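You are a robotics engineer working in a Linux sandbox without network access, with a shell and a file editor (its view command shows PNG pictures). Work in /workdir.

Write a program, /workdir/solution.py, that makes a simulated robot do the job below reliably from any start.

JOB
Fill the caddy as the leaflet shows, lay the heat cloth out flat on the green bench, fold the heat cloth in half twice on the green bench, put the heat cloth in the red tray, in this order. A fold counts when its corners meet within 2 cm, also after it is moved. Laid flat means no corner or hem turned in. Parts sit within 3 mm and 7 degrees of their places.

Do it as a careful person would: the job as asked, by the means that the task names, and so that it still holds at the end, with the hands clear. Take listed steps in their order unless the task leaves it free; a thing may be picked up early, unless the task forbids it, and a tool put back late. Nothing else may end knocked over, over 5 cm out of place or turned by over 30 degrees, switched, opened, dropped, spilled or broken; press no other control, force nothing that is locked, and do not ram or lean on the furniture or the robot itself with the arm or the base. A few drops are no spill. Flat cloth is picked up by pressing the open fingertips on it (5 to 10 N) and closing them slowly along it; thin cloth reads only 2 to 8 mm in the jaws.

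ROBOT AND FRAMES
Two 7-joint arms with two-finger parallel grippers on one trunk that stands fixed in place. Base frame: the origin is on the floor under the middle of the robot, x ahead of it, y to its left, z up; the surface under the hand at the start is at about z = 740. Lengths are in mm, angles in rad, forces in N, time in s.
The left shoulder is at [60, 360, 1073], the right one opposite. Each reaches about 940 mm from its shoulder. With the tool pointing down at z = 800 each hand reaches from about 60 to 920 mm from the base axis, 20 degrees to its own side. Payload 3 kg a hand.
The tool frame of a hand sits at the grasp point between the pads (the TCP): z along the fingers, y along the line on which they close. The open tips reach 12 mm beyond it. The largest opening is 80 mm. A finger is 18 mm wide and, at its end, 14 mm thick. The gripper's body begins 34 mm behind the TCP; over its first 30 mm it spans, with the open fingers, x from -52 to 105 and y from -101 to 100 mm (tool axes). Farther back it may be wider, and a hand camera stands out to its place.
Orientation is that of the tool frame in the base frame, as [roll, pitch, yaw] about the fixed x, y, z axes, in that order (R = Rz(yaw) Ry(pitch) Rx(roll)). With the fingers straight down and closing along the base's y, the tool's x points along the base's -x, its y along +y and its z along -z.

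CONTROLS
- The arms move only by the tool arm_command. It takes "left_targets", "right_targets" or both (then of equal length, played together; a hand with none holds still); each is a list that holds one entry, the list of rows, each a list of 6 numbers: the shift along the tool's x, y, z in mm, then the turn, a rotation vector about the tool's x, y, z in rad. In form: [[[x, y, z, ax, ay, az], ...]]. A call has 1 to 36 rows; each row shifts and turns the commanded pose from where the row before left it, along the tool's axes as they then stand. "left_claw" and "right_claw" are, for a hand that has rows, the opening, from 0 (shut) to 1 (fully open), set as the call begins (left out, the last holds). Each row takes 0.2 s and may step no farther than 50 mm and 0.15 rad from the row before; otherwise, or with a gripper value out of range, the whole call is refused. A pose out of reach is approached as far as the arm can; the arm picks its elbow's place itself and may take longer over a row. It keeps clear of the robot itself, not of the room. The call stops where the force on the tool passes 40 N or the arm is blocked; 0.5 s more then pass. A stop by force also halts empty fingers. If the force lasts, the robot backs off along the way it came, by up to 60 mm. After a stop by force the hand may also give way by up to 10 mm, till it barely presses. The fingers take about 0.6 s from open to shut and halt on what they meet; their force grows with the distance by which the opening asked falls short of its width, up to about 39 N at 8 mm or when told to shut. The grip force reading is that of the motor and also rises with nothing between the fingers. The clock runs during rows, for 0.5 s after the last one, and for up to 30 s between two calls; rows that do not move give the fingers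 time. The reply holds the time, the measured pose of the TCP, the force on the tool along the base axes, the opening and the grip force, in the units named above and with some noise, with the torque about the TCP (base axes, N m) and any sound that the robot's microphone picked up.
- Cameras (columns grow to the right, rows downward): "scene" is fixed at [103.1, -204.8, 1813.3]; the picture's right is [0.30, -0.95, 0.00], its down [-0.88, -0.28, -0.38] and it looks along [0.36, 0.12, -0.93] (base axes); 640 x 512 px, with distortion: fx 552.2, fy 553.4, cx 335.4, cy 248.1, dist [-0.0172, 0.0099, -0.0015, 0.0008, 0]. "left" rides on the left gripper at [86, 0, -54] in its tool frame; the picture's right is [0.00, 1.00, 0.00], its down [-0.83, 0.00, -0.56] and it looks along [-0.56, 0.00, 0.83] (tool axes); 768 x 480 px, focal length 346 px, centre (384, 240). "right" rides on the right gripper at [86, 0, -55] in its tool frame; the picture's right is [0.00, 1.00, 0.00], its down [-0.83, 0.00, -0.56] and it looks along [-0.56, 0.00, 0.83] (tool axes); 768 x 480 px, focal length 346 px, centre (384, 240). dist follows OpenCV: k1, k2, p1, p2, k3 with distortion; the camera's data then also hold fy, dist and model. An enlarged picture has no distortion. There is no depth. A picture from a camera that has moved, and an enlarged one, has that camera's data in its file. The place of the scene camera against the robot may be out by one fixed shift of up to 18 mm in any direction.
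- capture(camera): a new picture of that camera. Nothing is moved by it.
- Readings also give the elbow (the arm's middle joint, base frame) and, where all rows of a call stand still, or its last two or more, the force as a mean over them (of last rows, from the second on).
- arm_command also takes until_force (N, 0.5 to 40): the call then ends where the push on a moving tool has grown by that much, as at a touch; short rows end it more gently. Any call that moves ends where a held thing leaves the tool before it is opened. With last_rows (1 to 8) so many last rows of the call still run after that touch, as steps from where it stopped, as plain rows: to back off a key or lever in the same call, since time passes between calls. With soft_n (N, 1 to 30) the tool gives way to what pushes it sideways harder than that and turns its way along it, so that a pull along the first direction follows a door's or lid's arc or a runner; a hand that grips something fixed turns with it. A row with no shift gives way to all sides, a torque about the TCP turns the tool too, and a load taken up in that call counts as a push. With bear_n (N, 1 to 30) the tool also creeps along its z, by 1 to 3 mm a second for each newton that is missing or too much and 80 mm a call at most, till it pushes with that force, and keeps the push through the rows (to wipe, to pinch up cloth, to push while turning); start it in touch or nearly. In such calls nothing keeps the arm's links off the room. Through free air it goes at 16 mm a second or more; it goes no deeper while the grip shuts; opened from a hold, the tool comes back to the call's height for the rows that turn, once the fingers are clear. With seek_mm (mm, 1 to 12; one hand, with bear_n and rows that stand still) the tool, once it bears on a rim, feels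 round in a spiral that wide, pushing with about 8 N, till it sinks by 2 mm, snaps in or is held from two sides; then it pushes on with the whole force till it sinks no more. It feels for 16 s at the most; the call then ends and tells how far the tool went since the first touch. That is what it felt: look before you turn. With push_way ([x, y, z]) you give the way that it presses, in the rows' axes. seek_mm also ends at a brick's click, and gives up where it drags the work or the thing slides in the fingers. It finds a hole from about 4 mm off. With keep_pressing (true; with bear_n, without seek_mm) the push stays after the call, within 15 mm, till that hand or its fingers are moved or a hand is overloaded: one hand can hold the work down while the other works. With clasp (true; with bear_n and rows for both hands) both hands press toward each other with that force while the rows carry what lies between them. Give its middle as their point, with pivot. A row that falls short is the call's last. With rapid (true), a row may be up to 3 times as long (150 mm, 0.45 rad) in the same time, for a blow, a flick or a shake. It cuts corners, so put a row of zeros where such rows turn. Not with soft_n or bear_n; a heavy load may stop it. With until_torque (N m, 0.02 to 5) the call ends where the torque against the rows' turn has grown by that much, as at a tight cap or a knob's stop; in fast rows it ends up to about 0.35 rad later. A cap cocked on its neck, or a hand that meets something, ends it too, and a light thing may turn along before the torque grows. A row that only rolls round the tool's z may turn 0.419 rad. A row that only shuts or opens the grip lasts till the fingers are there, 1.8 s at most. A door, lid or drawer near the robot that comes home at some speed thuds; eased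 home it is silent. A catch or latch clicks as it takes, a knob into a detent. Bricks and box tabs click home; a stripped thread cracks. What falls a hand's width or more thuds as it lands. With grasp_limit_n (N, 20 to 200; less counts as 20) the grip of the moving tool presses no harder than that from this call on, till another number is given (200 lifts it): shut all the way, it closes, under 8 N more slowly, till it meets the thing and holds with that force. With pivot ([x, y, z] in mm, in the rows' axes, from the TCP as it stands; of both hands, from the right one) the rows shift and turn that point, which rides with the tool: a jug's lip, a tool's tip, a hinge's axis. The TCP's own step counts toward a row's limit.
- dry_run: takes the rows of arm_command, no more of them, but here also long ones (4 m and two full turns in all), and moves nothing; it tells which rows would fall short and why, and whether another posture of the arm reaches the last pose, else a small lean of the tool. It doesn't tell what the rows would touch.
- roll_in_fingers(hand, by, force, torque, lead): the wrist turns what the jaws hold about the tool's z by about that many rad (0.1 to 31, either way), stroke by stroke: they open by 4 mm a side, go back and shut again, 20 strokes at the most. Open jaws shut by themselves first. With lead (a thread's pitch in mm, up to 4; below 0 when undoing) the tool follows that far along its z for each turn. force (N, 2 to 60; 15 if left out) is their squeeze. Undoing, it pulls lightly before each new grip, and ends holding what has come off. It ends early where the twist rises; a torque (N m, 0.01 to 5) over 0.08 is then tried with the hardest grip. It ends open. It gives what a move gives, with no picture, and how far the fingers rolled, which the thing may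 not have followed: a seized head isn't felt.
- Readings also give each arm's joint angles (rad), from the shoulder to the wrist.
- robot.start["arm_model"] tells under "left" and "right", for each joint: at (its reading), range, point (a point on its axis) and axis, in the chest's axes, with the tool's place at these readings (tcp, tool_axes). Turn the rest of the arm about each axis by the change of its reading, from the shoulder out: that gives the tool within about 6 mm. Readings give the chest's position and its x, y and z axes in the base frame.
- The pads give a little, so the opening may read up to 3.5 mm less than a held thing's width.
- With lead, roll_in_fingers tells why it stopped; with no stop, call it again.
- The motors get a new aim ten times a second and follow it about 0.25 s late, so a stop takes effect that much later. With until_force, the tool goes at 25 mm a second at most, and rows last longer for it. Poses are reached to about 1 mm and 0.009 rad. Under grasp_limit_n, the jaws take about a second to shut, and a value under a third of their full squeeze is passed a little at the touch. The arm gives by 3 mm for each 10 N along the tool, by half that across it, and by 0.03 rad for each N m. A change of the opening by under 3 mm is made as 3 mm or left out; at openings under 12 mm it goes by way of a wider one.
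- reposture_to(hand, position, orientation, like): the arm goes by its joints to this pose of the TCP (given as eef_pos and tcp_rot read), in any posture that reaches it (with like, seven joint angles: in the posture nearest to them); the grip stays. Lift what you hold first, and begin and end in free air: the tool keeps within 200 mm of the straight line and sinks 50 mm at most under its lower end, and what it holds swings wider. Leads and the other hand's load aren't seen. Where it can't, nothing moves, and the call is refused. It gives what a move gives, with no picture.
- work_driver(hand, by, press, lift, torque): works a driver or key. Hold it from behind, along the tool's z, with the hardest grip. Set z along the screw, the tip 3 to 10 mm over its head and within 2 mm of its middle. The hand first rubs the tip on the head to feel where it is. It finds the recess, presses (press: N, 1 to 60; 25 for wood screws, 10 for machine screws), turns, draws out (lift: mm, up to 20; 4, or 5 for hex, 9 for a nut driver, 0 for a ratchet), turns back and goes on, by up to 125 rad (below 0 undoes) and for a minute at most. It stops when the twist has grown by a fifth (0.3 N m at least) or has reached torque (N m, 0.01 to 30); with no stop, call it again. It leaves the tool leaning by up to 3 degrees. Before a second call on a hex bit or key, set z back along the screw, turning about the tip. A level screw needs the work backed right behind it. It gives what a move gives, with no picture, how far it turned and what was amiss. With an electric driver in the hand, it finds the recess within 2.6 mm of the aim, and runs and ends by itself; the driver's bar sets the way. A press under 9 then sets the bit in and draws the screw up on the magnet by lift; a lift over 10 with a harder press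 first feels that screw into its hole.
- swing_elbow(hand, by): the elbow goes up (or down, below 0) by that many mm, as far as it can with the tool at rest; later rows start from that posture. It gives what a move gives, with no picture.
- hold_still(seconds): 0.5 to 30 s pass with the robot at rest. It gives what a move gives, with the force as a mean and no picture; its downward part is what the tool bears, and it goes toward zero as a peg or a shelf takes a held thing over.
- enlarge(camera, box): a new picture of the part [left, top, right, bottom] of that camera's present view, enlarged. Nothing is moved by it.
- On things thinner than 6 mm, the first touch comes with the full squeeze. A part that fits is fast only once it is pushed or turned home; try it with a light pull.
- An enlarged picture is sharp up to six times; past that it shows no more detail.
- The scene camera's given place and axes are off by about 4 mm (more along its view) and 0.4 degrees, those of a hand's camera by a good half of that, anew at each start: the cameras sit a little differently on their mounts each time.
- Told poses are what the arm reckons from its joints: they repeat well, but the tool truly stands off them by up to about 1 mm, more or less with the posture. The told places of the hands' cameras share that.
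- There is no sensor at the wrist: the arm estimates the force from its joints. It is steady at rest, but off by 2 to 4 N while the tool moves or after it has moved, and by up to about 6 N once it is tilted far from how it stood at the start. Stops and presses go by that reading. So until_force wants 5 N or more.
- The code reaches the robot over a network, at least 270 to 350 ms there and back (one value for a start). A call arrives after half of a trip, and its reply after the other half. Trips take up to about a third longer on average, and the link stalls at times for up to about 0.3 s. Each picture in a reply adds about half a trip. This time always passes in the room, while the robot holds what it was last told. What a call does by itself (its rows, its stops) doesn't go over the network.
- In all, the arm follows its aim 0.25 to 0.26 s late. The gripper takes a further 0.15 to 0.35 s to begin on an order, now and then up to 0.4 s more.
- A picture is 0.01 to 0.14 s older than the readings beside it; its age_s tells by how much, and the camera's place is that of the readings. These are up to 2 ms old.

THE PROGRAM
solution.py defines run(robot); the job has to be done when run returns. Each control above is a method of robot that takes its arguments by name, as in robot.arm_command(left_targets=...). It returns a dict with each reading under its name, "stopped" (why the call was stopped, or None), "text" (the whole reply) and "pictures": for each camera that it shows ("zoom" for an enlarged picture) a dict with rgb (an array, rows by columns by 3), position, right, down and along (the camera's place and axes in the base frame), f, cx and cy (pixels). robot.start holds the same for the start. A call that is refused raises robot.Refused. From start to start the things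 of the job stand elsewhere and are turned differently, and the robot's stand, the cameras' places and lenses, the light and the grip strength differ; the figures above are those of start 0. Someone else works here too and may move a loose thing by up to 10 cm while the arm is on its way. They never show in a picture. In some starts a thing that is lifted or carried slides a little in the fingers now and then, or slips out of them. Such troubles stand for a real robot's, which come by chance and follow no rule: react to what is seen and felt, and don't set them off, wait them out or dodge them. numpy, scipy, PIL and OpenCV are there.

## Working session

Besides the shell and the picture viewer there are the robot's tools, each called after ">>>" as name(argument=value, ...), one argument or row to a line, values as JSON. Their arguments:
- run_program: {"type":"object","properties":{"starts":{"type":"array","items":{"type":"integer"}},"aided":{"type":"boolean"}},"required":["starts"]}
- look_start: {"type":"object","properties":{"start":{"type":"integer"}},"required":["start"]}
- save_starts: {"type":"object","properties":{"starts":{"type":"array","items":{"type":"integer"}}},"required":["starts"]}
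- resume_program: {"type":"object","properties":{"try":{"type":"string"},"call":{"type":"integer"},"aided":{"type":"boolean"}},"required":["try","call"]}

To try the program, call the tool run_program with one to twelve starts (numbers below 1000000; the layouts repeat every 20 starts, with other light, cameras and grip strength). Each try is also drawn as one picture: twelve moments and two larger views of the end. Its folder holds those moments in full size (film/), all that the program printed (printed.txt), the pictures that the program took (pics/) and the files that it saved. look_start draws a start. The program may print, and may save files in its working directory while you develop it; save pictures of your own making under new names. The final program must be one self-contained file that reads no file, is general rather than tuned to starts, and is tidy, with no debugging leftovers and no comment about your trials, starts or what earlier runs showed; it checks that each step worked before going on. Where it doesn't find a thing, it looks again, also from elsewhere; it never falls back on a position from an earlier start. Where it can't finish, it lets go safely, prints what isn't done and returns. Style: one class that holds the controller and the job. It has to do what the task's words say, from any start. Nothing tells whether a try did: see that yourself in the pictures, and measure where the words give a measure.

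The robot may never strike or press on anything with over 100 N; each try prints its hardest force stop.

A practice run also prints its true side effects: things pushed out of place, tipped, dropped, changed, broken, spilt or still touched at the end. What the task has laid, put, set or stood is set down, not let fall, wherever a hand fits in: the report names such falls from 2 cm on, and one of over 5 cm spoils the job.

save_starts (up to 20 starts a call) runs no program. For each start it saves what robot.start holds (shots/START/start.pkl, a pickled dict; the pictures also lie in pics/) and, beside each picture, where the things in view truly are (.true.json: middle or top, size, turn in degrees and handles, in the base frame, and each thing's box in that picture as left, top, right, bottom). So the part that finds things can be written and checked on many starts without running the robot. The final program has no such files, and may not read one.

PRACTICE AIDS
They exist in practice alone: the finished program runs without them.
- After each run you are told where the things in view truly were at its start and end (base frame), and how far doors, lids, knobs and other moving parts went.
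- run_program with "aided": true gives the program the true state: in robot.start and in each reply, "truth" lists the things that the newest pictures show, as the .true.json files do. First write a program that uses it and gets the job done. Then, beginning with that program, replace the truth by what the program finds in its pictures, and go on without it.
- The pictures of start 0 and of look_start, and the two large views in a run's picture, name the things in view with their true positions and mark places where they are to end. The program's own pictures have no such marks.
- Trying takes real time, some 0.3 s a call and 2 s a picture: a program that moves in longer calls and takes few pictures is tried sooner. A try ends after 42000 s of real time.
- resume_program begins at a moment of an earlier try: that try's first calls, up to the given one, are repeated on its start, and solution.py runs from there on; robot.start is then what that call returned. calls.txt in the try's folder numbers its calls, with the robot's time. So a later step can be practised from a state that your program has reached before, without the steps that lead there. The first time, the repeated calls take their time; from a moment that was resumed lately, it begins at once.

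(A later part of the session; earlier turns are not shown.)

```bash
cd /workdir && cat src/30_cloth_vision.py
```

```text
# ---------------------------------------------------------------- seeing the cloth

CLOTH = 330.0
CLOTH_TOP = BENCH + 1.5


def height_map(views, cells):
    """The height of the surface over each cell, from where the grain of the views agrees best.

    Where glare leaves no grain, it is taken to be low.
    """
    def smooth(image, width):
        return cv2.GaussianBlur(image, (0, 0), width)

    grains = []
    for view in views:
        grey = np.log(view.rgb.mean(-1) + 10)
        grain = smooth(grey, 0.8) - smooth(grey, 3.0)
        grains.append(np.dstack([grain / np.sqrt(smooth(grain ** 2, 3.0) + 1e-5), view.free]))
    levels = np.r_[np.arange(-3, 15, 1.0), np.arange(15, 70, 2.0)]
    agreement = []
    for level in levels:
        seen = [sample(view, grain, at(cells, BENCH + level)) for view, grain in zip(views, grains)]
        pairs = [(one[..., 1] * other[..., 1], one[..., 0] * other[..., 0]) for one, other in combinations(seen, 2)]
        agreement.append(smooth(sum(free * match for free, match in pairs), 3.0)
                         / np.maximum(smooth(sum(free for free, _ in pairs), 3.0), 0.5))
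    glare = np.max([sample(view, view.rgb[..., 1], at(cells, CLOTH_TOP)) for view in views], 0) > 245
    return np.float32(np.where(glare & (np.max(agreement, 0) < 0.35), 3, levels[np.argmax(agreement, 0)]))


def mounting_shift(views, cells):
    """How far a camera is out sideways, from two views that it took at one place, half a turn apart."""
    points, step = at(cells, CLOTH_TOP), cells[1, 0, 0] - cells[0, 0, 0]
    first, second = (cv2.GaussianBlur(blend([view], 'bench', points)[0], (0, 0), 2) for view in views)
    free = grown(blend(views, 'bench', points)[1] > 1.99, -12)
    with suppress(cv2.error):
        warp = cv2.findTransformECC(first, second, np.eye(2, 3, dtype=np.float32), cv2.MOTION_TRANSLATION,
                                    (3, 50, 1e-5), np.uint8(free), 5)[1]
        return np.clip(warp[::-1, 2] * step @ views[0].axes[:2, :2] / 2, -9, 9)
    return np.zeros(2)


def outline_of(mask, cells, spacing=2.0):
    """The border of a mask as evenly spaced points, counterclockwise."""
    border = max(cv2.findContours(np.uint8(mask), cv2.RETR_EXTERNAL, cv2.CHAIN_APPROX_NONE)[0], key=len)[:, 0]
    points = cells[border[:, 1], border[:, 0]]
    points = sum(np.roll(points, shift, 0) * weight for shift, weight in ((-1, 0.25), (0, 0.5), (1, 0.25)))
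    if cv2.contourArea(np.float32(points), oriented=True) < 0:
        points = points[::-1]
    lengths = np.r_[0, np.cumsum(norm(np.diff(points, axis=0)))]
    return np.column_stack([np.interp(np.arange(0, lengths[-1], spacing), lengths, axis) for axis in points.T])


def find_cloth(views, cells, allowed):
    """The cloth as the views show it: its mask, heights, outline and share of its full area. Or None."""
    step = cells[1, 0, 0] - cells[0, 0, 0]
    colour, _ = blend(views, 'cloth', at(cells, CLOTH_TOP))
    mask = largest(opened(binary_fill_holes((colour > 0.6) & allowed), 2 / step))
    if mask.sum() * step ** 2 < 0.05 * CLOTH ** 2:
        return None
    heights = cv2.medianBlur(height_map(views, cells), 5)
    return Record(cells=cells, mask=mask, heights=heights, outline=outline_of(mask, cells),
                  centre=cells[mask].mean(0), share=mask.sum() * step ** 2 / CLOTH ** 2)


def value_at(cloth, values, points):
    """The values of a map of the cloth's cells at points."""
    indices = (points - cloth.cells[0, 0]) / (cloth.cells[1, 0, 0] - cloth.cells[0, 0, 0])
    return map_coordinates(np.float32(values), np.moveaxis(indices, -1, 0), order=1)


def height_near(cloth, place, radius, percentile=70):
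    near = cloth.mask & (norm(cloth.cells - place) < radius)
    return float(np.percentile(cloth.heights[near], percentile)) if near.any() else 0.0


def meeting(first, second):
    """Where two lines meet, each given by a point and a direction."""
    normal = across(second[1])
    slope = first[1] @ normal
    return first[0] + first[1] * ((second[0] - first[0]) @ normal) / (slope if abs(slope) > 1e-6 else 1e-6)


def find_tips(outline, reach, widest):
    """The inner angle at each point of an outline, over so many points to either side, and a mask of its tips."""
    back, ahead = (np.roll(outline, shift, 0) - outline for shift in (reach, -reach))
    angles = (bearing(back.T) - bearing(ahead.T)) % 360
    return angles, (angles == minimum_filter1d(angles, 2 * reach - 1, mode='wrap')) & (angles < widest)


def find_holds(cloth, deep=False):
    """The places of the outline at which the cloth may be taken: its tips, and where it runs straight.

    Each has the directions of its hems, ahead and back, and a worth that is highest for a true corner.
    A deep hold has both fingers on the cloth, and so takes only the top layer.
    """
    outline = cloth.outline
    angles, tips = find_tips(outline, 11, 125)
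    straight = (np.abs(angles - 180) < 25) & (np.arange(len(outline)) % 7 == 0)
    holds = []
    for index in np.flatnonzero(tips | straight):
        place = outline[index]
        if tips[index]:
            arms = [outline[(index + way * np.arange(4, 17)) % len(outline)] for way in (1, -1)]
            lines = [(arm.mean(0), unit(arm[-5:].mean(0) - arm[:5].mean(0))) for arm in arms]
            hems, blunt = [way for _, way in lines], norm(meeting(*lines) - place)
            bend = max(np.ptp((arm - point) @ across(way)) for arm, (point, way) in zip(arms, lines))
            worth = (np.interp(angles[index], (45, 75, 103, 125), (0.4, 1, 1, 0.4))
                     * np.interp(bend, (2, 8), (1, 0.6)) * np.interp(blunt, (3, 9), (1, 0.6)))
            place = meeting(*lines) if blunt < 4 else place
        else:
            hems = unit(outline[(index + 11) % len(outline)] - outline[index - 11]) * [[1], [-1]]
            worth = np.interp(abs(angles[index] - 180), (8, 25), (0.6, 0.45))
        holds.append(Record(place=place, hems=hems, worth=worth, angle=angles[index], along=2.0 * index, deep=deep))
    return holds


def fit_quadrangle(outline):
    """The corners, counterclockwise, of the four-sided shape that an outline follows."""
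    corners = cv2.boxPoints(cv2.minAreaRect(np.float32(outline))).astype(float)
    if cv2.contourArea(np.float32(corners), oriented=True) < 0:
        corners = corners[::-1]
    for reach in (25, 8, 4):
        lines = []
        for start, end in zip(corners, np.roll(corners, -1, 0)):
            way, length = unit(end - start), norm(end - start)
            along, inside = (outline - start) @ way, (outline - start) @ across(way)
            near = (along > 20) & (along < length - 20) & (np.abs(inside) < reach)
            slope, offset = np.polyfit(along[near], inside[near], 1) if near.sum() > 20 else (0, 0)
            lines.append((start + across(way) * offset, unit(way + across(way) * slope)))
        corners = np.array([meeting(lines[index - 1], lines[index]) for index in range(4)])
    return corners


def find_corners(cloth):
    """The corners of a cloth that lies four-sided: where each should be, its true tip, and the way out."""
    corners = fit_quadrangle(cloth.outline)
    sides = unit(np.roll(corners, -1, 0) - corners)
    ways = unit(np.roll(sides, 1, 0) - sides)
    return corners, cloth.outline[(cloth.outline @ ways.T).argmax(0)], ways


def find_middles(cloth):
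    """The middle of each side of a cloth that lies four-sided, halfway between its tips, and the ways in."""
    tips = find_corners(cloth)[1]
    ways = unit(np.roll(tips, -1, 0) - tips)
    middles = (np.roll(tips, -1, 0) + tips) / 2
    for middle, way in zip(middles, ways):
        along, inside = (cloth.outline - middle) @ way, (cloth.outline - middle) @ across(way)
        middle += across(way) * np.median(inside[np.argsort(np.abs(along) + np.abs(inside) / 4)[:9]])
    return middles, across(ways)


def side_toward(cloth, direction):
    """The middle of the side of the cloth that faces a direction, and the way in from there."""
    middles, ways = find_middles(cloth)
    index = (ways @ heading(direction)).argmin()
    return middles[index], ways[index]


def flaw_at(cloth, place, way, lack):
    """What is amiss at a place on the outline: how much cloth is lacking there, and how far it stands up.

    It is a tent if it also stands up well inside the hem's proper line, and a curl otherwise.
    """
    edge, behind = (height_near(cloth, place - way * depth, 6, 50) for depth in (6, max(25 - lack, 10)))
    thickness = height_near(cloth, place - way * 8, 20)
    height, tent = min(max(edge, behind), 2 * thickness + 3), behind > 8 and thickness > 6.5
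    high = cloth.mask & (norm(cloth.cells - place) < 36) & (cloth.heights > 0.75 * height)
    if tent and high.any():
        place = place + across(way) * ((cloth.cells[high].mean(0) - place) @ across(way))
    return Record(place=place, way=way, lack=lack, height=height, tent=tent, thickness=thickness)


def find_flaws(cloth):
    """Where the cloth falls short of a full square or stands up, worst first, each with the way to its hem's middle.

    Of two opposite hems that may be the cause of a lack, the one that is turned in is the thicker.
    """
    tree, (corners, tips, ways) = KDTree(cloth.outline), find_corners(cloth)
    ends = np.where(norm(tips - corners)[:, None] > 9, corners, tips)
    sides = np.roll(ends, -1, 0) - ends
    lacks = np.maximum(CLOTH - 2 - norm(sides), 0)
    shares = np.linspace(0.1, 0.9, 17)[:, None]
    flaws = []
    for index, (corner, end, side) in enumerate(zip(corners, ends, sides)):
        outward = -across(unit(side))
        hem = end + side * shares + outward * np.interp(shares, (0, 1), lacks[[index - 1, index - 3]])
        for points, way, (most, highest) in ((corner[None], ways[index], (9, 8.5)), (hem, outward, (10, 14))):
            depths, nearest = tree.query(points)
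            depths *= value_at(cloth, cloth.mask, points) < 0.5
            found = [flaw_at(cloth, place, unit(point - place + 10 * way) if depth else way, depth)
                     for point, place, depth in zip(points, cloth.outline[nearest], depths)]
            sizes = np.array([max(flaw.lack / most, flaw.height / highest) for flaw in found])
            weights = np.cumsum(sizes ** 3 * (sizes > 1))
            if weights[-1]:
                flaws.append(found[np.searchsorted(weights, weights[-1] / 2)])
    for flaw in flaws:
        hem = unit(sides[np.abs(sides @ flaw.way).argmin()])
        flaw.hem = hem * np.sign((cloth.centre - flaw.place) @ hem)
    flaws = [flaw for flaw in flaws if flaw.thickness > 4.5 or not any(
        flaw.way @ other.way < -0.95 and other.thickness >= flaw.thickness + 2 for other in flaws)]
    return sorted(flaws, key=lambda flaw: -max(flaw.lack, flaw.height) * min(flaw.thickness + 1, 8))


def side_lengths(corners):
    return norm(np.roll(corners, -1, 0) - corners)


def is_flat(cloth):
    """Whether the cloth is a full square, with straight hems and sharp corners."""
    corners, tips, _ = find_corners(cloth)
    hems = np.linspace(corners, np.roll(corners, -1, 0), 40)
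    lacks = KDTree(cloth.outline).query(hems)[0] * (value_at(cloth, cloth.mask, hems) < 0.5)
    return side_lengths(corners).min() > CLOTH - 9 and side_lengths(tips).min() > CLOTH - 13 and lacks.max() < 8


def is_oblong(cloth, length):
    """Whether the cloth is a rectangle of half its width and a length."""
    corners, tips, _ = find_corners(cloth)
    excess = np.sort(side_lengths(corners)) - np.repeat((CLOTH / 2, length), 2)
    return -8 < excess.min() and excess.max() < 16 and norm(tips - corners).max() < 40


def loose_corners(cloth, crease):
    """The corners of a folded cloth that lie opposite the direction of the crease: their tips, ways out and heights."""
    return [Record(place=tip, way=way, height=min(height_near(cloth, tip - way * 14, 14, 85), 20))
            for _, tip, way in zip(*find_corners(cloth)) if way @ heading(crease) < -0.4]


def raggedness(view, corner, floor):
    """About how far the layers of a loose corner are apart, over a floor at a height.

    It shows in how blunt and how notched the corner is, and in the span of the tips that stick out of it.
    """
    cells = grid(corner.place - 100, corner.place + 100, 0.5)
    mask = largest(opened(blend([view], 'cloth', at(cells, BENCH + 4))[0] > 0.5, 1))
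    if mask.mean() < 0.02:
        return np.inf
    outline = outline_of(mask, cells, 1.0)
    outline = outline - outline[(outline @ corner.way).argmax()]
    near = np.float32(outline[norm(outline) < 55])
    notch = -gap(cv2.convexHull(near)[:, 0], near).min()
    frames = (turned(near, turn - bearing(corner.way)) for turn in range(20, 71))
    blunt = min(points.max(0).sum() - points.sum(1).max() for points in frames)
    tips = outline[find_tips(outline, 4, 140)[1] & (norm(outline) < 45)]
    return max(blunt + 2 * notch, np.hypot(norm(tips[:, None] - tips).max(initial=0), corner.height - floor - 2))
```

>>> run_program(
  starts=[332,333,334,335,336,337,338,339,340,341,343,347],
  aided=true,
)

```text
start 332: the program ran to its end; ended at 1338 s after 567 calls; force stops 0; side effects: none; picture: runs/156_start332/film.png
truly, at the start (base frame, mm): wooden caddy middle [472.0, 296.0, 757.0], turned -10.0 degrees; green stringer tube middle [581.0, 469.0, 797.0], turned -111.0 degrees; red stringer tube middle [610.0, 372.0, 797.0], turned -72.0 degrees; blue stringer tube middle [611.0, 309.0, 797.0], turned -105.0 degrees; black stringer tube middle [620.0, 246.0, 797.0], turned -100.0 degrees; short candle middle [458.0, 559.0, 779.0], turned -105.0 degrees; short candle middle [402.0, 422.0, 779.0], turned -64.0 degrees; candle block middle [449.0, 185.0, 765.0], turned 178.0 degrees; glue bottle middle [509.0, 158.0, 784.0], turned -104.0 degrees; heat cloth middle [556.0, -5.0, 760.0], its own corners [[575.0, 80.0, 741.0], [473.0, -22.0, 741.0], [504.0, -140.0, 741.0], [664.0, 49.0, 769.0]], 31% lying open; green bench top [620.0, 43.0, 740.0], turned 90.0 degrees; kit tray top [490.0, -335.0, 744.0], turned -90.0 degrees; leaflet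 middle [751.0, 258.0, 873.0], turned -91.0 degrees; red tray middle [490.0, -335.0, 755.0], turned -90.0 degrees
truly, at the end (base frame, mm): wooden caddy middle [468.0, 294.0, 757.0], turned -11.0 degrees; green stringer tube middle [536.0, 310.0, 805.0], turned -112.0 degrees; red stringer tube middle [411.0, 333.0, 805.0], turned -74.0 degrees; blue stringer tube middle [494.0, 317.0, 805.0], turned -104.0 degrees; black stringer tube middle [453.0, 325.0, 805.0], turned -101.0 degrees; short candle middle [404.0, 278.0, 787.0], turned -104.0 degrees; short candle middle [444.0, 270.0, 787.0], turned -81.0 degrees; candle block middle [482.0, 263.0, 773.0], turned -11.0 degrees; glue bottle middle [522.0, 255.0, 792.0], turned -103.0 degrees; heat cloth middle [425.0, -131.0, 748.0], its own corners [[537.0, -158.0, 753.0], [587.0, -68.0, 741.0], [313.0, 60.0, 745.0], [266.0, -238.0, 741.0]], 70% lying open; green bench top [620.0, 43.0, 740.0], turned 90.0 degrees; kit tray top [493.0, -335.0, 744.0], turned -89.0 degrees; red tray middle [493.0, -335.0, 755.0], turned -89.0 degrees; leaflet middle [751.0, 258.0, 873.0], turned -91.0 degrees

start 333: the program ran to its end; ended at 1058 s after 427 calls; force stops 1, the hardest at 50 N; side effects: heat cloth on the floor; picture: runs/156_start333/film.png
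truly, at the start (base frame, mm): wooden caddy middle [434.0, 157.0, 757.0], turned -64.0 degrees; green stringer tube middle [513.0, 323.0, 797.0], turned -61.0 degrees; red stringer tube middle [577.0, 330.0, 797.0], turned -77.0 degrees; blue stringer tube middle [555.0, 254.0, 797.0], turned -76.0 degrees; black stringer tube middle [595.0, 169.0, 797.0], turned -117.0 degrees; short candle middle [292.0, 378.0, 779.0], turned -63.0 degrees; short candle middle [433.0, 374.0, 779.0], turned -110.0 degrees; candle block middle [311.0, 76.0, 765.0], turned -175.0 degrees; glue bottle middle [300.0, 159.0, 784.0], turned -57.0 degrees; heat cloth middle [472.0, -73.0, 758.0], its own corners [[408.0, 42.0, 742.0], [391.0, -91.0, 744.0], [483.0, -220.0, 741.0], [561.0, 18.0, 741.0]], 36% lying open; green bench top [570.0, -57.0, 740.0], turned 90.0 degrees; kit tray top [440.0, -435.0, 744.0], turned -90.0 degrees; leaflet middle [757.0, 215.0, 873.0], turned -94.0 degrees; red tray middle [440.0, -435.0, 755.0], turned -90.0 degrees
truly, at the end (base frame, mm): wooden caddy middle [437.0, 158.0, 757.0], turned -65.0 degrees; green stringer tube middle [489.0, 112.0, 805.0], turned -62.0 degrees; red stringer tube middle [437.0, 227.0, 805.0], turned -78.0 degrees; blue stringer tube middle [472.0, 151.0, 805.0], turned -76.0 degrees; black stringer tube middle [454.0, 189.0, 805.0], turned -118.0 degrees; short candle middle [387.0, 201.0, 787.0], turned -162.0 degrees; short candle middle [404.0, 164.0, 787.0], turned -106.0 degrees; candle block middle [419.0, 129.0, 773.0], turned 114.0 degrees; glue bottle middle [437.0, 92.0, 792.0], turned -57.0 degrees; green bench top [570.0, -57.0, 740.0], turned 90.0 degrees; kit tray top [439.0, -434.0, 744.0], turned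 -90.0 degrees; red tray middle [439.0, -434.0, 755.0], turned -90.0 degrees; leaflet middle [757.0, 215.0, 873.0], turned -94.0 degrees

start 334: the program ran to its end; ended at 963 s after 425 calls; force stops 0; side effects: heat cloth on the floor; picture: runs/156_start334/film.png
truly, at the start (base frame, mm): wooden caddy middle [510.0, 473.0, 757.0], turned 88.0 degrees; green stringer tube middle [600.0, 276.0, 797.0], turned -82.0 degrees; red stringer tube middle [542.0, 294.0, 797.0], turned -83.0 degrees; blue stringer tube middle [667.0, 150.0, 797.0], turned -113.0 degrees; black stringer tube middle [661.0, 247.0, 797.0], turned -76.0 degrees; short candle middle [417.0, 463.0, 779.0], turned -115.0 degrees; short candle middle [429.0, 338.0, 779.0], turned -78.0 degrees; candle block middle [605.0, 424.0, 765.0], turned 99.0 degrees; glue bottle middle [537.0, 239.0, 784.0], turned 91.0 degrees; heat cloth middle [547.0, -54.0, 759.0], its own corners [[515.0, 38.0, 748.0], [447.0, -61.0, 751.0], [546.0, -197.0, 741.0], [639.0, -23.0, 741.0]], 34% lying open; green bench top [670.0, -7.0, 740.0], turned 90.0 degrees; kit tray top [540.0, -385.0, 744.0], turned -90.0 degrees; red tray middle [540.0, -385.0, 755.0], turned -90.0 degrees; leaflet middle [850.0, 299.0, 873.0], turned -101.0 degrees
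truly, at the end (base frame, mm): wooden caddy middle [512.0, 469.0, 757.0], turned 87.0 degrees; green stringer tube middle [486.0, 534.0, 805.0], turned -84.0 degrees; red stringer tube middle [481.0, 408.0, 805.0], turned -84.0 degrees; blue stringer tube middle [485.0, 492.0, 805.0], turned -115.0 degrees; black stringer tube middle [482.0, 449.0, 805.0], turned -79.0 degrees; short candle middle [538.0, 449.0, 787.0], turned 100.0 degrees; short candle middle [537.0, 408.0, 787.0], turned -79.0 degrees; candle block middle [540.0, 487.0, 773.0], turned 88.0 degrees; glue bottle middle [542.0, 527.0, 792.0], turned 89.0 degrees; heat cloth middle [309.0, -13.0, 21.0], its own corners [[342.0, 41.0, 1.0], [428.0, 0.0, 1.0], [419.0, 0.0, 1.0], [370.0, 43.0, 7.0]], 19% lying open; green bench top [670.0, -7.0, 740.0], turned 90.0 degrees; kit tray top [539.0, -386.0, 744.0], turned -92.0 degrees; red tray middle [539.0, -386.0, 755.0], turned -92.0 degrees

start 335: the program ran to its end; ended at 1006 s after 430 calls; force stops 0; side effects: heat cloth on the floor; picture: runs/156_start335/film.png
truly, at the start (base frame, mm): wooden caddy middle [396.0, 235.0, 757.0], turned -165.0 degrees; green stringer tube middle [642.0, 458.0, 797.0], turned -66.0 degrees; red stringer tube middle [553.0, 395.0, 797.0], turned -90.0 degrees; blue stringer tube middle [550.0, 313.0, 797.0], turned -81.0 degrees; black stringer tube middle [554.0, 252.0, 797.0], turned -112.0 degrees; short candle middle [328.0, 518.0, 779.0], turned -118.0 degrees; short candle middle [266.0, 372.0, 779.0], turned -93.0 degrees; candle block middle [417.0, 360.0, 765.0], turned -73.0 degrees; glue bottle middle [415.0, 455.0, 784.0], turned -114.0 degrees; heat cloth middle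 [448.0, 10.0, 760.0], its own corners [[416.0, 89.0, 767.0], [362.0, -9.0, 745.0], [439.0, -132.0, 741.0], [575.0, 84.0, 741.0]], 34% lying open; green bench top [570.0, 43.0, 740.0], turned 90.0 degrees; kit tray top [440.0, -335.0, 744.0], turned -90.0 degrees; leaflet middle [773.0, 340.0, 873.0], turned -91.0 degrees
truly, at the end (base frame, mm): wooden caddy middle [400.0, 236.0, 757.0], turned -165.0 degrees; green stringer tube middle [346.0, 193.0, 805.0], turned -65.0 degrees; red stringer tube middle [469.0, 225.0, 805.0], turned -89.0 degrees; blue stringer tube middle [387.0, 204.0, 805.0], turned -81.0 degrees; black stringer tube middle [428.0, 214.0, 805.0], turned -111.0 degrees; short candle middle [451.0, 279.0, 787.0], turned -125.0 degrees; short candle middle [411.0, 268.0, 787.0], turned 2.0 degrees; candle block middle [375.0, 259.0, 773.0], turned 15.0 degrees; glue bottle middle [336.0, 247.0, 792.0], turned -110.0 degrees; green bench top [570.0, 43.0, 740.0], turned 90.0 degrees; kit tray top [441.0, -333.0, 744.0], turned -90.0 degrees; red tray middle [441.0, -333.0, 755.0], turned -90.0 degrees; leaflet middle [773.0, 340.0, 873.0], turned -91.0 degrees

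start 336: the program ran to its end; ended at 1502 s after 600 calls; force stops 0; side effects: none; picture: runs/156_start336/film.png
truly, at the start (base frame, mm): wooden caddy middle [519.0, 327.0, 757.0], turned -82.0 degrees; green stringer tube middle [617.0, 415.0, 797.0], turned -101.0 degrees; red stringer tube middle [622.0, 293.0, 797.0], turned -71.0 degrees; blue stringer tube middle [617.0, 201.0, 797.0], turned -62.0 degrees; black stringer tube middle [615.0, 124.0, 797.0], turned -69.0 degrees; short candle middle [412.0, 466.0, 779.0], turned -113.0 degrees; short candle middle [356.0, 261.0, 779.0], turned -127.0 degrees; candle block middle [559.0, 172.0, 765.0], turned -37.0 degrees; glue bottle middle [445.0, 543.0, 784.0], turned 109.0 degrees; heat cloth middle [537.0, -24.0, 759.0], its own corners [[526.0, 71.0, 747.0], [455.0, -52.0, 741.0], [499.0, -168.0, 741.0], [672.0, 14.0, 741.0]], 30% lying open; green bench top [670.0, -7.0, 740.0], turned 90.0 degrees; leaflet middle [829.0, 302.0, 873.0], turned -99.0 degrees; red tray middle [540.0, -385.0, 755.0], turned -90.0 degrees
truly, at the end (base frame, mm): wooden caddy middle [521.0, 326.0, 757.0], turned -82.0 degrees; green stringer tube middle [558.0, 267.0, 805.0], turned -104.0 degrees; red stringer tube middle [541.0, 392.0, 805.0], turned -74.0 degrees; blue stringer tube middle [552.0, 309.0, 805.0], turned -63.0 degrees; black stringer tube middle [547.0, 350.0, 805.0], turned -71.0 degrees; short candle middle [491.0, 341.0, 787.0], turned -150.0 degrees; short candle middle [485.0, 381.0, 787.0], turned -132.0 degrees; candle block middle [495.0, 304.0, 773.0], turned -82.0 degrees; glue bottle middle [502.0, 262.0, 792.0], turned 108.0 degrees; heat cloth middle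 [596.0, 11.0, 752.0], its own corners [[557.0, -64.0, 741.0], [495.0, -1.0, 750.0], [515.0, -31.0, 741.0], [510.0, -33.0, 741.0]], 21% lying open; green bench top [670.0, -7.0, 740.0], turned 90.0 degrees; kit tray top [541.0, -383.0, 744.0], turned -90.0 degrees; red tray middle [541.0, -383.0, 755.0], turned -90.0 degrees

start 337: the program ran to its end; ended at 1357 s after 573 calls; force stops 1, the hardest at 46 N; side effects: none; picture: runs/156_start337/film.png
truly, at the start (base frame, mm): wooden caddy middle [512.0, 123.0, 757.0], turned 175.0 degrees; green stringer tube middle [654.0, 380.0, 797.0], turned -55.0 degrees; red stringer tube middle [596.0, 215.0, 797.0], turned -72.0 degrees; blue stringer tube middle [625.0, 321.0, 797.0], turned -81.0 degrees; black stringer tube middle [775.0, 93.0, 797.0], turned -86.0 degrees; short candle middle [499.0, 435.0, 779.0], turned -122.0 degrees; short candle middle [500.0, 377.0, 779.0], turned -97.0 degrees; candle block middle [413.0, 454.0, 765.0], turned -136.0 degrees; glue bottle middle [628.0, 451.0, 784.0], turned 21.0 degrees; heat cloth middle [622.0, -56.0, 759.0], its own corners [[585.0, 23.0, 746.0], [533.0, -115.0, 741.0], [651.0, -112.0, 769.0], [701.0, -35.0, 741.0]], 32% lying open; green bench top [670.0, -7.0, 740.0], turned 90.0 degrees; kit tray top [540.0, -385.0, 744.0], turned -90.0 degrees; red tray middle [540.0, -385.0, 755.0], turned -90.0 degrees
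truly, at the end (base frame, mm): wooden caddy middle [515.0, 122.0, 757.0], turned 174.0 degrees; green stringer tube middle [449.0, 100.0, 805.0], turned -57.0 degrees; red stringer tube middle [575.0, 88.0, 805.0], turned -72.0 degrees; blue stringer tube middle [491.0, 96.0, 805.0], turned -83.0 degrees; black stringer tube middle [533.0, 92.0, 805.0], turned -86.0 degrees; short candle middle [577.0, 145.0, 787.0], turned -122.0 degrees; short candle middle [537.0, 148.0, 787.0], turned -96.0 degrees; candle block middle [500.0, 152.0, 773.0], turned -96.0 degrees; glue bottle middle [458.0, 157.0, 792.0], turned 21.0 degrees; heat cloth middle [587.0, -145.0, 746.0], its own corners [[692.0, 54.0, 749.0], [685.0, -257.0, 741.0], [494.0, -266.0, 741.0], [396.0, -54.0, 758.0]], 77% lying open; green bench top [670.0, -7.0, 740.0], turned 90.0 degrees; kit tray top [540.0, -387.0, 744.0], turned -90.0 degrees; red tray middle [540.0, -387.0, 755.0], turned -90.0 degrees

start 338: the program ran to its end; ended at 1369 s after 530 calls; force stops 0; side effects: none; picture: runs/156_start338/film.png
truly, at the start (base frame, mm): wooden caddy middle [499.0, 246.0, 757.0], turned -61.0 degrees; green stringer tube middle [542.0, 391.0, 797.0], turned -92.0 degrees; red stringer tube middle [613.0, 414.0, 797.0], turned -76.0 degrees; blue stringer tube middle [666.0, 189.0, 797.0], turned -113.0 degrees; black stringer tube middle [646.0, 279.0, 797.0], turned -71.0 degrees; short candle middle [447.0, 481.0, 779.0], turned -109.0 degrees; short candle middle [404.0, 381.0, 779.0], turned -57.0 degrees; candle block middle [334.0, 321.0, 765.0], turned -173.0 degrees; glue bottle middle [351.0, 153.0, 784.0], turned 48.0 degrees; heat cloth middle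 [537.0, 56.0, 761.0], its own corners [[473.0, 131.0, 751.0], [480.0, -6.0, 741.0], [583.0, -83.0, 741.0], [626.0, 169.0, 742.0]], 35% lying open; green bench top [620.0, 43.0, 740.0], turned 90.0 degrees; kit tray top [490.0, -335.0, 744.0], turned -90.0 degrees; red tray middle [490.0, -335.0, 755.0], turned -90.0 degrees; leaflet middle [811.0, 290.0, 873.0], turned -91.0 degrees
truly, at the end (base frame, mm): wooden caddy middle [499.0, 245.0, 757.0], turned -62.0 degrees; green stringer tube middle [553.0, 202.0, 805.0], turned -92.0 degrees; red stringer tube middle [495.0, 313.0, 805.0], turned -74.0 degrees; blue stringer tube middle [533.0, 238.0, 805.0], turned -110.0 degrees; black stringer tube middle [513.0, 276.0, 805.0], turned -65.0 degrees; short candle middle [446.0, 284.0, 787.0], turned -110.0 degrees; short candle middle [466.0, 249.0, 787.0], turned -105.0 degrees; candle block middle [482.0, 215.0, 773.0], turned -151.0 degrees; glue bottle middle [501.0, 178.0, 792.0], turned 46.0 degrees; heat cloth middle [521.0, -103.0, 749.0], its own corners [[454.0, 7.0, 761.0], [447.0, 39.0, 754.0], [484.0, -120.0, 741.0], [673.0, -175.0, 756.0]], 39% lying open; green bench top [620.0, 43.0, 740.0], turned 90.0 degrees; kit tray top [491.0, -333.0, 744.0], turned -88.0 degrees; red tray middle [491.0, -333.0, 755.0], turned -88.0 degrees

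start 339: the program ran to its end; ended at 1338 s after 576 calls; force stops 0; side effects: none; picture: runs/156_start339/film.png
truly, at the start (base frame, mm): wooden caddy middle [577.0, 426.0, 757.0], turned 76.0 degrees; green stringer tube middle [776.0, 330.0, 797.0], turned -57.0 degrees; red stringer tube middle [631.0, 206.0, 797.0], turned -79.0 degrees; blue stringer tube middle [681.0, 282.0, 797.0], turned -117.0 degrees; black stringer tube middle [722.0, 161.0, 797.0], turned -107.0 degrees; short candle middle [415.0, 391.0, 779.0], turned -85.0 degrees; short candle middle [461.0, 390.0, 779.0], turned -52.0 degrees; candle block middle [571.0, 245.0, 765.0], turned -140.0 degrees; glue bottle middle [776.0, 179.0, 784.0], turned 174.0 degrees; heat cloth middle [570.0, -36.0, 760.0], its own corners [[539.0, 56.0, 749.0], [489.0, -58.0, 742.0], [560.0, -187.0, 741.0], [682.0, 15.0, 741.0]], 32% lying open; green bench top [720.0, -7.0, 740.0], turned 90.0 degrees; kit tray top [590.0, -385.0, 744.0], turned -90.0 degrees; red tray middle [590.0, -385.0, 755.0], turned -90.0 degrees
truly, at the end (base frame, mm): wooden caddy middle [579.0, 428.0, 757.0], turned 75.0 degrees; green stringer tube middle [568.0, 497.0, 805.0], turned -57.0 degrees; red stringer tube middle [535.0, 375.0, 805.0], turned -80.0 degrees; blue stringer tube middle [557.0, 456.0, 805.0], turned -117.0 degrees; black stringer tube middle [546.0, 416.0, 805.0], turned -108.0 degrees; short candle middle [590.0, 363.0, 787.0], turned -85.0 degrees; short candle middle [601.0, 402.0, 787.0], turned 87.0 degrees; candle block middle [611.0, 439.0, 773.0], turned -106.0 degrees; glue bottle middle [622.0, 480.0, 792.0], turned -19.0 degrees; heat cloth middle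 [512.0, 34.0, 740.0], its own corners [[367.0, 159.0, 699.0], [637.0, 218.0, 755.0], [701.0, -97.0, 745.0], [384.0, -161.0, 752.0]], 95% lying open; green bench top [720.0, -7.0, 740.0], turned 90.0 degrees; kit tray top [591.0, -387.0, 744.0], turned -90.0 degrees; red tray middle [591.0, -387.0, 755.0], turned -90.0 degrees

start 340: the program ran to its end; ended at 1561 s after 618 calls; force stops 0; side effects: none; picture: runs/156_start340/film.png
truly, at the start (base frame, mm): wooden caddy middle [434.0, 250.0, 757.0], turned 25.0 degrees; green stringer tube middle [587.0, 342.0, 797.0], turned -82.0 degrees; red stringer tube middle [608.0, 216.0, 797.0], turned -75.0 degrees; blue stringer tube middle [428.0, 53.0, 797.0], turned -102.0 degrees; black stringer tube middle [591.0, 126.0, 797.0], turned -124.0 degrees; short candle middle [283.0, 350.0, 779.0], turned -97.0 degrees; short candle middle [257.0, 141.0, 779.0], turned -62.0 degrees; candle block middle [532.0, 37.0, 765.0], turned -132.0 degrees; glue bottle middle [347.0, -111.0, 784.0], turned 85.0 degrees; heat cloth middle [491.0, -115.0, 759.0], its own corners [[451.0, -11.0, 741.0], [424.0, -156.0, 753.0], [492.0, -268.0, 753.0], [606.0, -71.0, 741.0]], 37% lying open; green bench top [570.0, -107.0, 740.0], turned 90.0 degrees; kit tray top [440.0, -485.0, 744.0], turned -90.0 degrees; leaflet middle [771.0, 85.0, 873.0], turned -80.0 degrees; red tray middle [440.0, -485.0, 755.0], turned -90.0 degrees
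truly, at the end (base frame, mm): wooden caddy middle [430.0, 246.0, 757.0], turned 25.0 degrees; green stringer tube middle [476.0, 298.0, 805.0], turned -82.0 degrees; red stringer tube middle [361.0, 245.0, 805.0], turned -66.0 degrees; blue stringer tube middle [437.0, 280.0, 805.0], turned -101.0 degrees; black stringer tube middle [399.0, 263.0, 805.0], turned -125.0 degrees; short candle middle [425.0, 213.0, 787.0], turned -117.0 degrees; short candle middle [387.0, 196.0, 787.0], turned -63.0 degrees; candle block middle [459.0, 228.0, 773.0], turned -155.0 degrees; glue bottle middle [496.0, 245.0, 792.0], turned 87.0 degrees; heat cloth middle [543.0, -82.0, 756.0], its own corners [[567.0, -91.0, 741.0], [459.0, -195.0, 751.0], [499.0, -202.0, 749.0], [538.0, -38.0, 743.0]], 22% lying open; green bench top [570.0, -107.0, 740.0], turned 90.0 degrees; kit tray top [440.0, -486.0, 744.0], turned -90.0 degrees; red tray middle [440.0, -486.0, 755.0], turned -90.0 degrees

start 341: the program ran to its end; ended at 1373 s after 560 calls; force stops 0; side effects: none; picture: runs/156_start341/film.png
truly, at the start (base frame, mm): wooden caddy middle [622.0, 442.0, 757.0], turned 170.0 degrees; green stringer tube middle [615.0, 309.0, 797.0], turned -89.0 degrees; red stringer tube middle [674.0, 297.0, 797.0], turned -68.0 degrees; blue stringer tube middle [591.0, 164.0, 797.0], turned -65.0 degrees; black stringer tube middle [718.0, 58.0, 797.0], turned -79.0 degrees; short candle middle [504.0, 272.0, 779.0], turned -123.0 degrees; short candle middle [383.0, 342.0, 779.0], turned -121.0 degrees; candle block middle [603.0, 235.0, 765.0], turned 101.0 degrees; glue bottle middle [425.0, 175.0, 784.0], turned -49.0 degrees; heat cloth middle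 [546.0, -106.0, 760.0], its own corners [[539.0, -5.0, 741.0], [491.0, -136.0, 753.0], [505.0, -260.0, 762.0], [667.0, -60.0, 741.0]], 37% lying open; green bench top [670.0, -57.0, 740.0], turned 90.0 degrees; kit tray top [540.0, -435.0, 744.0], turned -90.0 degrees; leaflet middle [867.0, 215.0, 873.0], turned -89.0 degrees; red tray middle [540.0, -435.0, 755.0], turned -90.0 degrees
truly, at the end (base frame, mm): wooden caddy middle [626.0, 442.0, 757.0], turned 169.0 degrees; green stringer tube middle [559.0, 427.0, 805.0], turned -91.0 degrees; red stringer tube middle [683.0, 403.0, 805.0], turned -68.0 degrees; blue stringer tube middle [600.0, 419.0, 805.0], turned -66.0 degrees; black stringer tube middle [642.0, 411.0, 805.0], turned -80.0 degrees; short candle middle [650.0, 466.0, 787.0], turned -101.0 degrees; short candle middle [690.0, 458.0, 787.0], turned -124.0 degrees; candle block middle [613.0, 473.0, 773.0], turned 169.0 degrees; glue bottle middle [573.0, 481.0, 792.0], turned -51.0 degrees; heat cloth middle [528.0, 68.0, 742.0], its own corners [[372.0, 244.0, 750.0], [690.0, 212.0, 751.0], [676.0, -110.0, 744.0], [351.0, -85.0, 741.0]], 97% lying open; green bench top [670.0, -57.0, 740.0], turned 90.0 degrees; kit tray top [540.0, -434.0, 744.0], turned -90.0 degrees; red tray middle [540.0, -434.0, 755.0], turned -90.0 degrees

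start 343: the program ran to its end; ended at 1395 s after 560 calls; force stops 1, the hardest at 49 N; side effects: none; picture: runs/156_start343/film.png
truly, at the start (base frame, mm): wooden caddy middle [455.0, 296.0, 757.0], turned -107.0 degrees; green stringer tube middle [437.0, 440.0, 797.0], turned -109.0 degrees; red stringer tube middle [579.0, 364.0, 797.0], turned -104.0 degrees; blue stringer tube middle [564.0, 216.0, 797.0], turned -107.0 degrees; black stringer tube middle [669.0, 171.0, 797.0], turned -62.0 degrees; short candle middle [345.0, 414.0, 779.0], turned -54.0 degrees; short candle middle [427.0, 501.0, 779.0], turned -60.0 degrees; candle block middle [261.0, 315.0, 765.0], turned -32.0 degrees; glue bottle middle [310.0, 158.0, 784.0], turned 168.0 degrees; heat cloth middle [496.0, 13.0, 762.0], its own corners [[455.0, 98.0, 749.0], [431.0, -33.0, 743.0], [518.0, -133.0, 741.0], [519.0, 81.0, 741.0]], 29% lying open; green bench top [570.0, 43.0, 740.0], turned 90.0 degrees; kit tray top [440.0, -335.0, 744.0], turned -90.0 degrees; leaflet middle [714.0, 423.0, 873.0], turned -91.0 degrees; red tray middle [440.0, -335.0, 755.0], turned -90.0 degrees
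truly, at the end (base frame, mm): wooden caddy middle [457.0, 299.0, 757.0], turned -108.0 degrees; green stringer tube middle [465.0, 230.0, 805.0], turned -112.0 degrees; red stringer tube middle [504.0, 350.0, 805.0], turned -107.0 degrees; blue stringer tube middle [478.0, 270.0, 805.0], turned -109.0 degrees; black stringer tube middle [491.0, 310.0, 805.0], turned -66.0 degrees; short candle middle [450.0, 365.0, 787.0], turned 24.0 degrees; short candle middle [437.0, 326.0, 787.0], turned -92.0 degrees; candle block middle [425.0, 290.0, 773.0], turned -109.0 degrees; glue bottle middle [412.0, 251.0, 792.0], turned 151.0 degrees; heat cloth middle [555.0, -65.0, 742.0], its own corners [[384.0, 94.0, 741.0], [391.0, -220.0, 741.0], [726.0, -231.0, 746.0], [697.0, 88.0, 741.0]], 96% lying open; green bench top [570.0, 43.0, 740.0], turned 90.0 degrees; kit tray top [441.0, -336.0, 744.0], turned -90.0 degrees; red tray middle [441.0, -336.0, 755.0], turned -90.0 degrees; leaflet middle [714.0, 423.0, 873.0], turned -91.0 degrees

start 347: the program ran to its end; ended at 1395 s after 560 calls; force stops 0; side effects: none; picture: runs/156_start347/film.png
truly, at the start (base frame, mm): wooden caddy middle [425.0, 160.0, 757.0], turned -64.0 degrees; green stringer tube middle [485.0, 374.0, 797.0], turned -63.0 degrees; red stringer tube middle [594.0, 285.0, 797.0], turned -114.0 degrees; blue stringer tube middle [574.0, 229.0, 797.0], turned -60.0 degrees; black stringer tube middle [554.0, 113.0, 797.0], turned -92.0 degrees; short candle middle [424.0, 359.0, 779.0], turned -79.0 degrees; short candle middle [279.0, 314.0, 779.0], turned -125.0 degrees; candle block middle [618.0, 75.0, 765.0], turned 82.0 degrees; glue bottle middle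 [508.0, 303.0, 784.0], turned 15.0 degrees; heat cloth middle [498.0, -114.0, 763.0], its own corners [[503.0, -34.0, 741.0], [423.0, -134.0, 741.0], [492.0, -257.0, 741.0], [569.0, -38.0, 741.0]], 26% lying open; green bench top [570.0, -57.0, 740.0], turned 90.0 degrees; leaflet middle [774.0, 292.0, 873.0], turned -85.0 degrees; red tray middle [440.0, -435.0, 755.0], turned -90.0 degrees
truly, at the end (base frame, mm): wooden caddy middle [425.0, 162.0, 757.0], turned -66.0 degrees; green stringer tube middle [476.0, 116.0, 805.0], turned -66.0 degrees; red stringer tube middle [425.0, 232.0, 805.0], turned -116.0 degrees; blue stringer tube middle [458.0, 155.0, 805.0], turned -61.0 degrees; black stringer tube middle [442.0, 193.0, 805.0], turned -94.0 degrees; short candle middle [392.0, 169.0, 787.0], turned -121.0 degrees; short candle middle [376.0, 206.0, 787.0], turned 141.0 degrees; candle block middle [406.0, 134.0, 773.0], turned 114.0 degrees; glue bottle middle [423.0, 97.0, 792.0], turned 13.0 degrees; heat cloth middle [484.0, -135.0, 742.0], its own corners [[575.0, 73.0, 742.0], [267.0, -52.0, 741.0], [392.0, -321.0, 755.0], [700.0, -228.0, 747.0]], 96% lying open; green bench top [570.0, -57.0, 740.0], turned 90.0 degrees; kit tray top [439.0, -438.0, 744.0], turned -90.0 degrees; red tray middle [439.0, -438.0, 755.0], turned -90.0 degrees; leaflet middle [774.0, 292.0, 873.0], turned -85.0 degrees
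```

```bash
cd /workdir && dev/S2.sh 156 && for d in runs/156_start*; do echo $d | sed 's/.*start//'; grep -E "stack|soft" $d/log.txt | cut -c1-110; done
```

```text
332 !slip C312 |388: .3 hch .6 hcc r r H+9 !slip !stop .2 .2 hc |981: .2 hhh .3 hch .8 hch r UNF dev time limit
333 C288 |365: .4 hcc hcc r H+10 !slip UNF the cloth was not found
334 C283 |360: .3 hch hcc !stop r r H+13 !slip !stop !stop UNF the cloth was not found
335 C337 |415: .4 hcc hcc !stop r H+4 !slip !stop UNF the cloth was not found
336 C293 |370: .3 hcc !slip .4 hcc hcc r r r hcc r r hcc r r r H+15 !slip !stop !stop .2 .2 hc |1463: UNF dev time limit
337 C269 |346: .3 hch hcc hcc hcc hcc hhc !stop r r r r r H-49 hhc |1182: hhc .6 hhh UNF dev time limit
338 !slip C382 |460: .4 hcc hch r r r r r r .9 r .9 .9 r hcc r r hcc !stop UNF dev time limit
339 C306 |386: .3 hch .8 hcc hcc r r H+14 !stop !stop !stop !stop !stop hh |970: hhc .4 hhc .6 hcc !slip r r UNF dev time limit
340 !slip C317 |393: .4 hch .8 .8 hcc hcc r r hcc r r r r r r H+30 !slip Q-49 hc |1521: UNF dev time limit
341 C270 |346: .4 hcc .6 .6 hcc r H+27 .2 Q-56 .2 hc !slip |992: .2 hcc .3 hhc .6 hcc r r UNF dev time limit
343 C319 |397: .3 hch hcc !stop r r r r hcc r r r hcc r r r r r hcc UNF dev time limit
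347 C292 |369: hhc .4 hch .8 hcc .8 hcc .8 hcc .8 hcc !slip .8 hcc .9 r r r r r hch .9 r r UNF dev time limit
332
[775] soft 5.5 5.0
[813] stack 1 -45 [-31   0   2 -14] [23  0  2 10] [0 0 2 1] 39 39 4.2
[850] stack 1 -45 [-11   0  -3 -12] [6 0 4 7] [0 1 3 4] 15 14 4.0
333
[724] soft 4.9 4.4
[759] stack 1 45 [ -7   0   7 -11] [  1   0 -10   2] [0 1 5 7] 21 21 4.0
[806] stack 1 45 [-106    0   16  -21] [16  0 74 59] [-740 -730 -740 -740] 135 135 3.6
[852] stack 1 45 [-106    0   16  -21] [16  0 74 59] [-740 -730 -740 -740] 135 135 3.6
[898] stack 1 45 [-106    0   16  -21] [16  0 74 59] [-740 -730 -740 -740] 135 135 3.6
[913] stack 0 45 [-106    0   16  -21] [16  0 74 59] [-740 -730 -740 -740] 135 135 3.6
334
[738] soft 5.4 4.0
[766] stack 1 -45 [ 5  0  2 -3] [-1  0  1  4] [0 2 9 8] 12 9 4.8
335
[750] soft 3.4 44.4
[757] soft 5.3 8.4
[793] stack 1 45 [ -44    0 -189 -303] [-69   0  27  42] [-737 -732 -740 -740] 306 306 5.1
336
[1277] soft 5.5 5.0
[1304] stack 1 -45 [-9  0  3 -3] [ 9  0 -4 -1] [ 0 17 14 25] 28 18 4.2
[1342] stack 1 -45 [-6  0  4  1] [ 7  0 -5 -4] [ 0 11  8 19] 23 16 4.0
337
338
339
[844] soft 5.5 7.2
340
[1239] soft 5.4 3.7
[1278] stack 1 45 [18  0  5  9] [-5  0 -6  6] [ 0  1  2 19] 24 19 4.0
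[1324] stack 1 45 [ -6   0 -30 -93] [-48   0 -10 -68] [ 0  0  0 16] 116 115 4.0
[1371] stack 1 45 [ 19   0 -23 -52] [ -47    0  -27 -108] [ 0  0  0 11] 121 120 4.0
[1417] stack 1 45 [43  0 -5 21] [ -28    0  -35 -123] [0 0 0 3] 125 125 4.0
[1432] stack 0 45 [43  0 -5 21] [ -28    0  -35 -123] [0 0 0 3] 125 125 4.0
341
[723] soft 3.3 22.9
[730] soft 5.2 0.8
[756] stack 1 -45 [-19   0  33  29] [15  0  9 27] [0 0 0 0] 53 53 5.2
[795] stack 1 -45 [-19   0  34  31] [18  0  7 26] [0 0 0 0] 54 54 5.2
[834] stack 1 -45 [-18   0  35  33] [17  0  6 24] [0 0 0 0] 54 54 5.2
[874] stack 1 -45 [-17   0  34  33] [18  0  5 23] [0 0 0 0] 53 53 5.2
[889] stack 0 -45 [-15   0  37  38] [21  0  2 16] [0 0 0 0] 55 55 5.2
343
347
```

```bash
cd /workdir && for s in 332 333 334 335 336 339; do echo == $s; sed -n '/quarter to/,$p' runs/156_start$s/log.txt | grep -E "move|pinch|soft|ragged|SINK|grip" | head -9 | cut -c1-230; done
```

```text
== 332
[767] pinch [('right', (758.4), 3.6, 33.2)]
[772] grip ('stopped in row 4 (right hand): the held thing left the tool; the commanded pose is now the measured one', [('right', ([361.8, -71.6, 758.4]), ([-2. ,  0.3,  0.3]), 12.0)])
[775] soft 5.5 5.0
[798] move (['stopped in row 4 (right hand): the held thing left the tool; the commanded pose is now the measured one'], [('right', ([ 608., -168.,  780.,   31.,  -24.,    0.]), ([ 602., -192.,  778.,   25.,  -23.,   -0.]))])
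[819] ragged 67 [520.  -6.] 115 38.57 0
[856] ragged 68 [520.  -6.] 115 9.46 0
[872] move ('ELBOW', [('right', ([-223., -198., 1062.]), ([ 215.,    8., 1014.,   90.,  -23.,   -0.]))])
[873] move (['right hand out of reach, approached as far as the arm can: row 2 (row 2: joint 1, 2 at its end (1 is at the shoulder); short by 12.0 mm and 0.0 rad)'], [('right', ([ 217.,    9., 1003.,   90.,  -23.,   -0.]), ([215.,
[949] grip ('stopped in row 1 (right hand): the held thing left the tool; the commanded pose is now the measured one', [('right', ([ 582.6, -232.4,  759.5]), ([-1.1, -0.7,  2.6]), 13.7)])
== 333
[711] pinch [('right', (757.0), 3.2, 35.6)]
[724] soft 4.9 4.4
[737] move (['stopped in row 10 (right hand): the held thing left the tool; the commanded pose is now the measured one'], [('right', ([ 756., -603.,  997.,   22.,   -4.,  -79.]), ([ 755., -706.,  785.,   10.,  -21.,  -26.]))])
[737] move ('ELBOW', [('right', ([ 326., -172., 1103.]), ([ 756., -603.,  997.,   22.,   -4.,  -79.]))])
[765] ragged 60 [ 663. -195.] 20 18.66 0
[812] ragged 61 [ 663. -195.] 20 inf 0
[858] ragged 62 [ 663. -195.] 20 inf 0
[904] ragged 63 [ 663. -195.] 20 inf 0
== 334
[731] pinch [('right', (756.8), 3.7, 25.8)]
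[738] soft 5.4 4.0
[756] move (['stopped in row 10 (right hand): the held thing left the tool; the commanded pose is now the measured one'], [('right', ([378.,  11., 766.,  90., -23.,   0.]), ([ 648., -201.,  778.,   20.,  -23.,   -0.]))])
[771] ragged 63 [583.  -9.] 110 10.67 0
[794] move ('ELBOW', [('right', ([-197., -161., 1041.]), ([266.,  12., 782.,  90., -23.,   0.]))])
[795] move (["right hand out of reach, approached as far as the arm can: row 4 (row 4: the arm would meet the robot's body; short by 5.0 mm and 0.0 rad)"], [('right', ([301.,  12., 767.,  90., -23.,   0.]), ([ 648., -201.,  778., 
[800] move (["right hand out of reach, approached as far as the arm can: row 1 (row 1: the arm would meet the robot's body; short by 19.0 mm and 0.0 rad)"], [('right', ([301.,  12., 767.,  90., -23.,   0.]), ([301.,  12., 860.,  9
== 335
[744] pinch [('right', (757.6), 3.6, 37.3)]
[749] grip ('stopped in row 3 (right hand): the held thing left the tool; the commanded pose is now the measured one', [('right', ([560.4, -69.7, 757.5]), ([-0.6,  1. ,  0.4]), 5.9)])
[750] grip ('stopped in row 1 (right hand): the held thing left the tool; the commanded pose is now the measured one', [('right', ([560.3, -69.6, 757.5]), ([-1.2,  1.5,  0.1]), 3.4)])
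[750] soft 3.4 44.4
[757] soft 5.3 8.4
[770] move (['stopped in row 10 (right hand): the held thing left the tool; the commanded pose is now the measured one'], [('right', ([ 756., -498.,  998.,   21.,   -6.,  -73.]), ([ 755., -606.,  785.,   10.,  -21.,  -26.]))])
[799] ragged 64 [663. -95.] 20 inf 0
[826] move (['the right forearm leant on something, up to 16 N', 'stopped in row 6 (right hand): the arm was blocked; the commanded pose is now the measured one'], [('right', ([ 756., -558.,  772.,    6.,  -22.,  -15.]), ([ 474., 
== 336
[1270] pinch [('right', (758.7), 4.0, 27.3)]
[1277] soft 5.5 5.0
[1297] move (['stopped in row 21 (right hand): the held thing left the tool; the commanded pose is now the measured one'], [('right', ([536.,  14., 772.,  90., -23.,   0.]), ([ 643., -198.,  778.,   20.,  -23.,   -0.]))])
[1309] ragged 87 [578.  -6.] 110 22.3 0
[1348] ragged 88 [578.  -6.] 110 16.86 0
[1369] move ('ELBOW', [('right', ([-200., -163., 1052.]), ([260.,  15., 782.,  90., -23.,   0.]))])
[1371] move (["right hand out of reach, approached as far as the arm can: row 4 (row 4: the arm would meet the robot's body; short by 7.0 mm and 0.0 rad)"], [('right', ([294.,  14., 767.,  90., -23.,  -0.]), ([ 643., -198.,  778.,
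[1375] move (["right hand out of reach, approached as far as the arm can: row 1 (row 1: the arm would meet the robot's body; short by 19.0 mm and 0.0 rad)"], [('right', ([294.,  14., 766.,  90., -23.,  -0.]), ([294.,  14., 860.,  
[1451] pinch [('right', (758.5), 0.0, 20.8)]
== 339
[838] pinch [('right', (756.7), 3.5, 42.8)]
[843] grip ('stopped in row 4 (right hand): the held thing left the tool; the commanded pose is now the measured one', [('right', ([680.7, -69.3, 756.6]), ([ 0.7, -1. ,  0.8]), 3.5)])
[844] grip ('stopped in row 1 (right hand): the held thing left the tool; the commanded pose is now the measured one', [('right', ([680.7, -69.2, 756.6]), ([ 1. , -1. ,  0.9]), 5.5)])
[844] soft 5.5 7.2
[863] move (['right hand out of reach, approached as far as the arm can: row 15 (row 15: joint 1, 6 at its end (1 is at the shoulder); short by 9.0 mm and 0.0 rad)'], [('right', ([501.,  10., 766.,  90., -34.,  -0.]), ([ 691., -20
[863] move ('ELBOW', [('right', ([ 382., -375., 1126.]), ([501.,  10., 766.,  90., -34.,  -0.]))])
[874] move (['right hand out of reach, approached as far as the arm can: row 1 (row 1: joint 1, 6, 7 at its end (1 is at the shoulder); short by 42.0 mm and 0.105 rad)'], [('right', ([499.,   9., 859.,  91., -35.,  -1.]), ([ 570.,
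[874] SINK
[889] move (['right hand out of reach, approached as far as the arm can: row 2 (row 2: joint 1, 6, 7 at its end (1 is at the shoulder); short by 23.0 mm and 0.017 rad)'], [('right', ([498.,   9., 880.,  90., -35.,  -2.]), ([570., 
```

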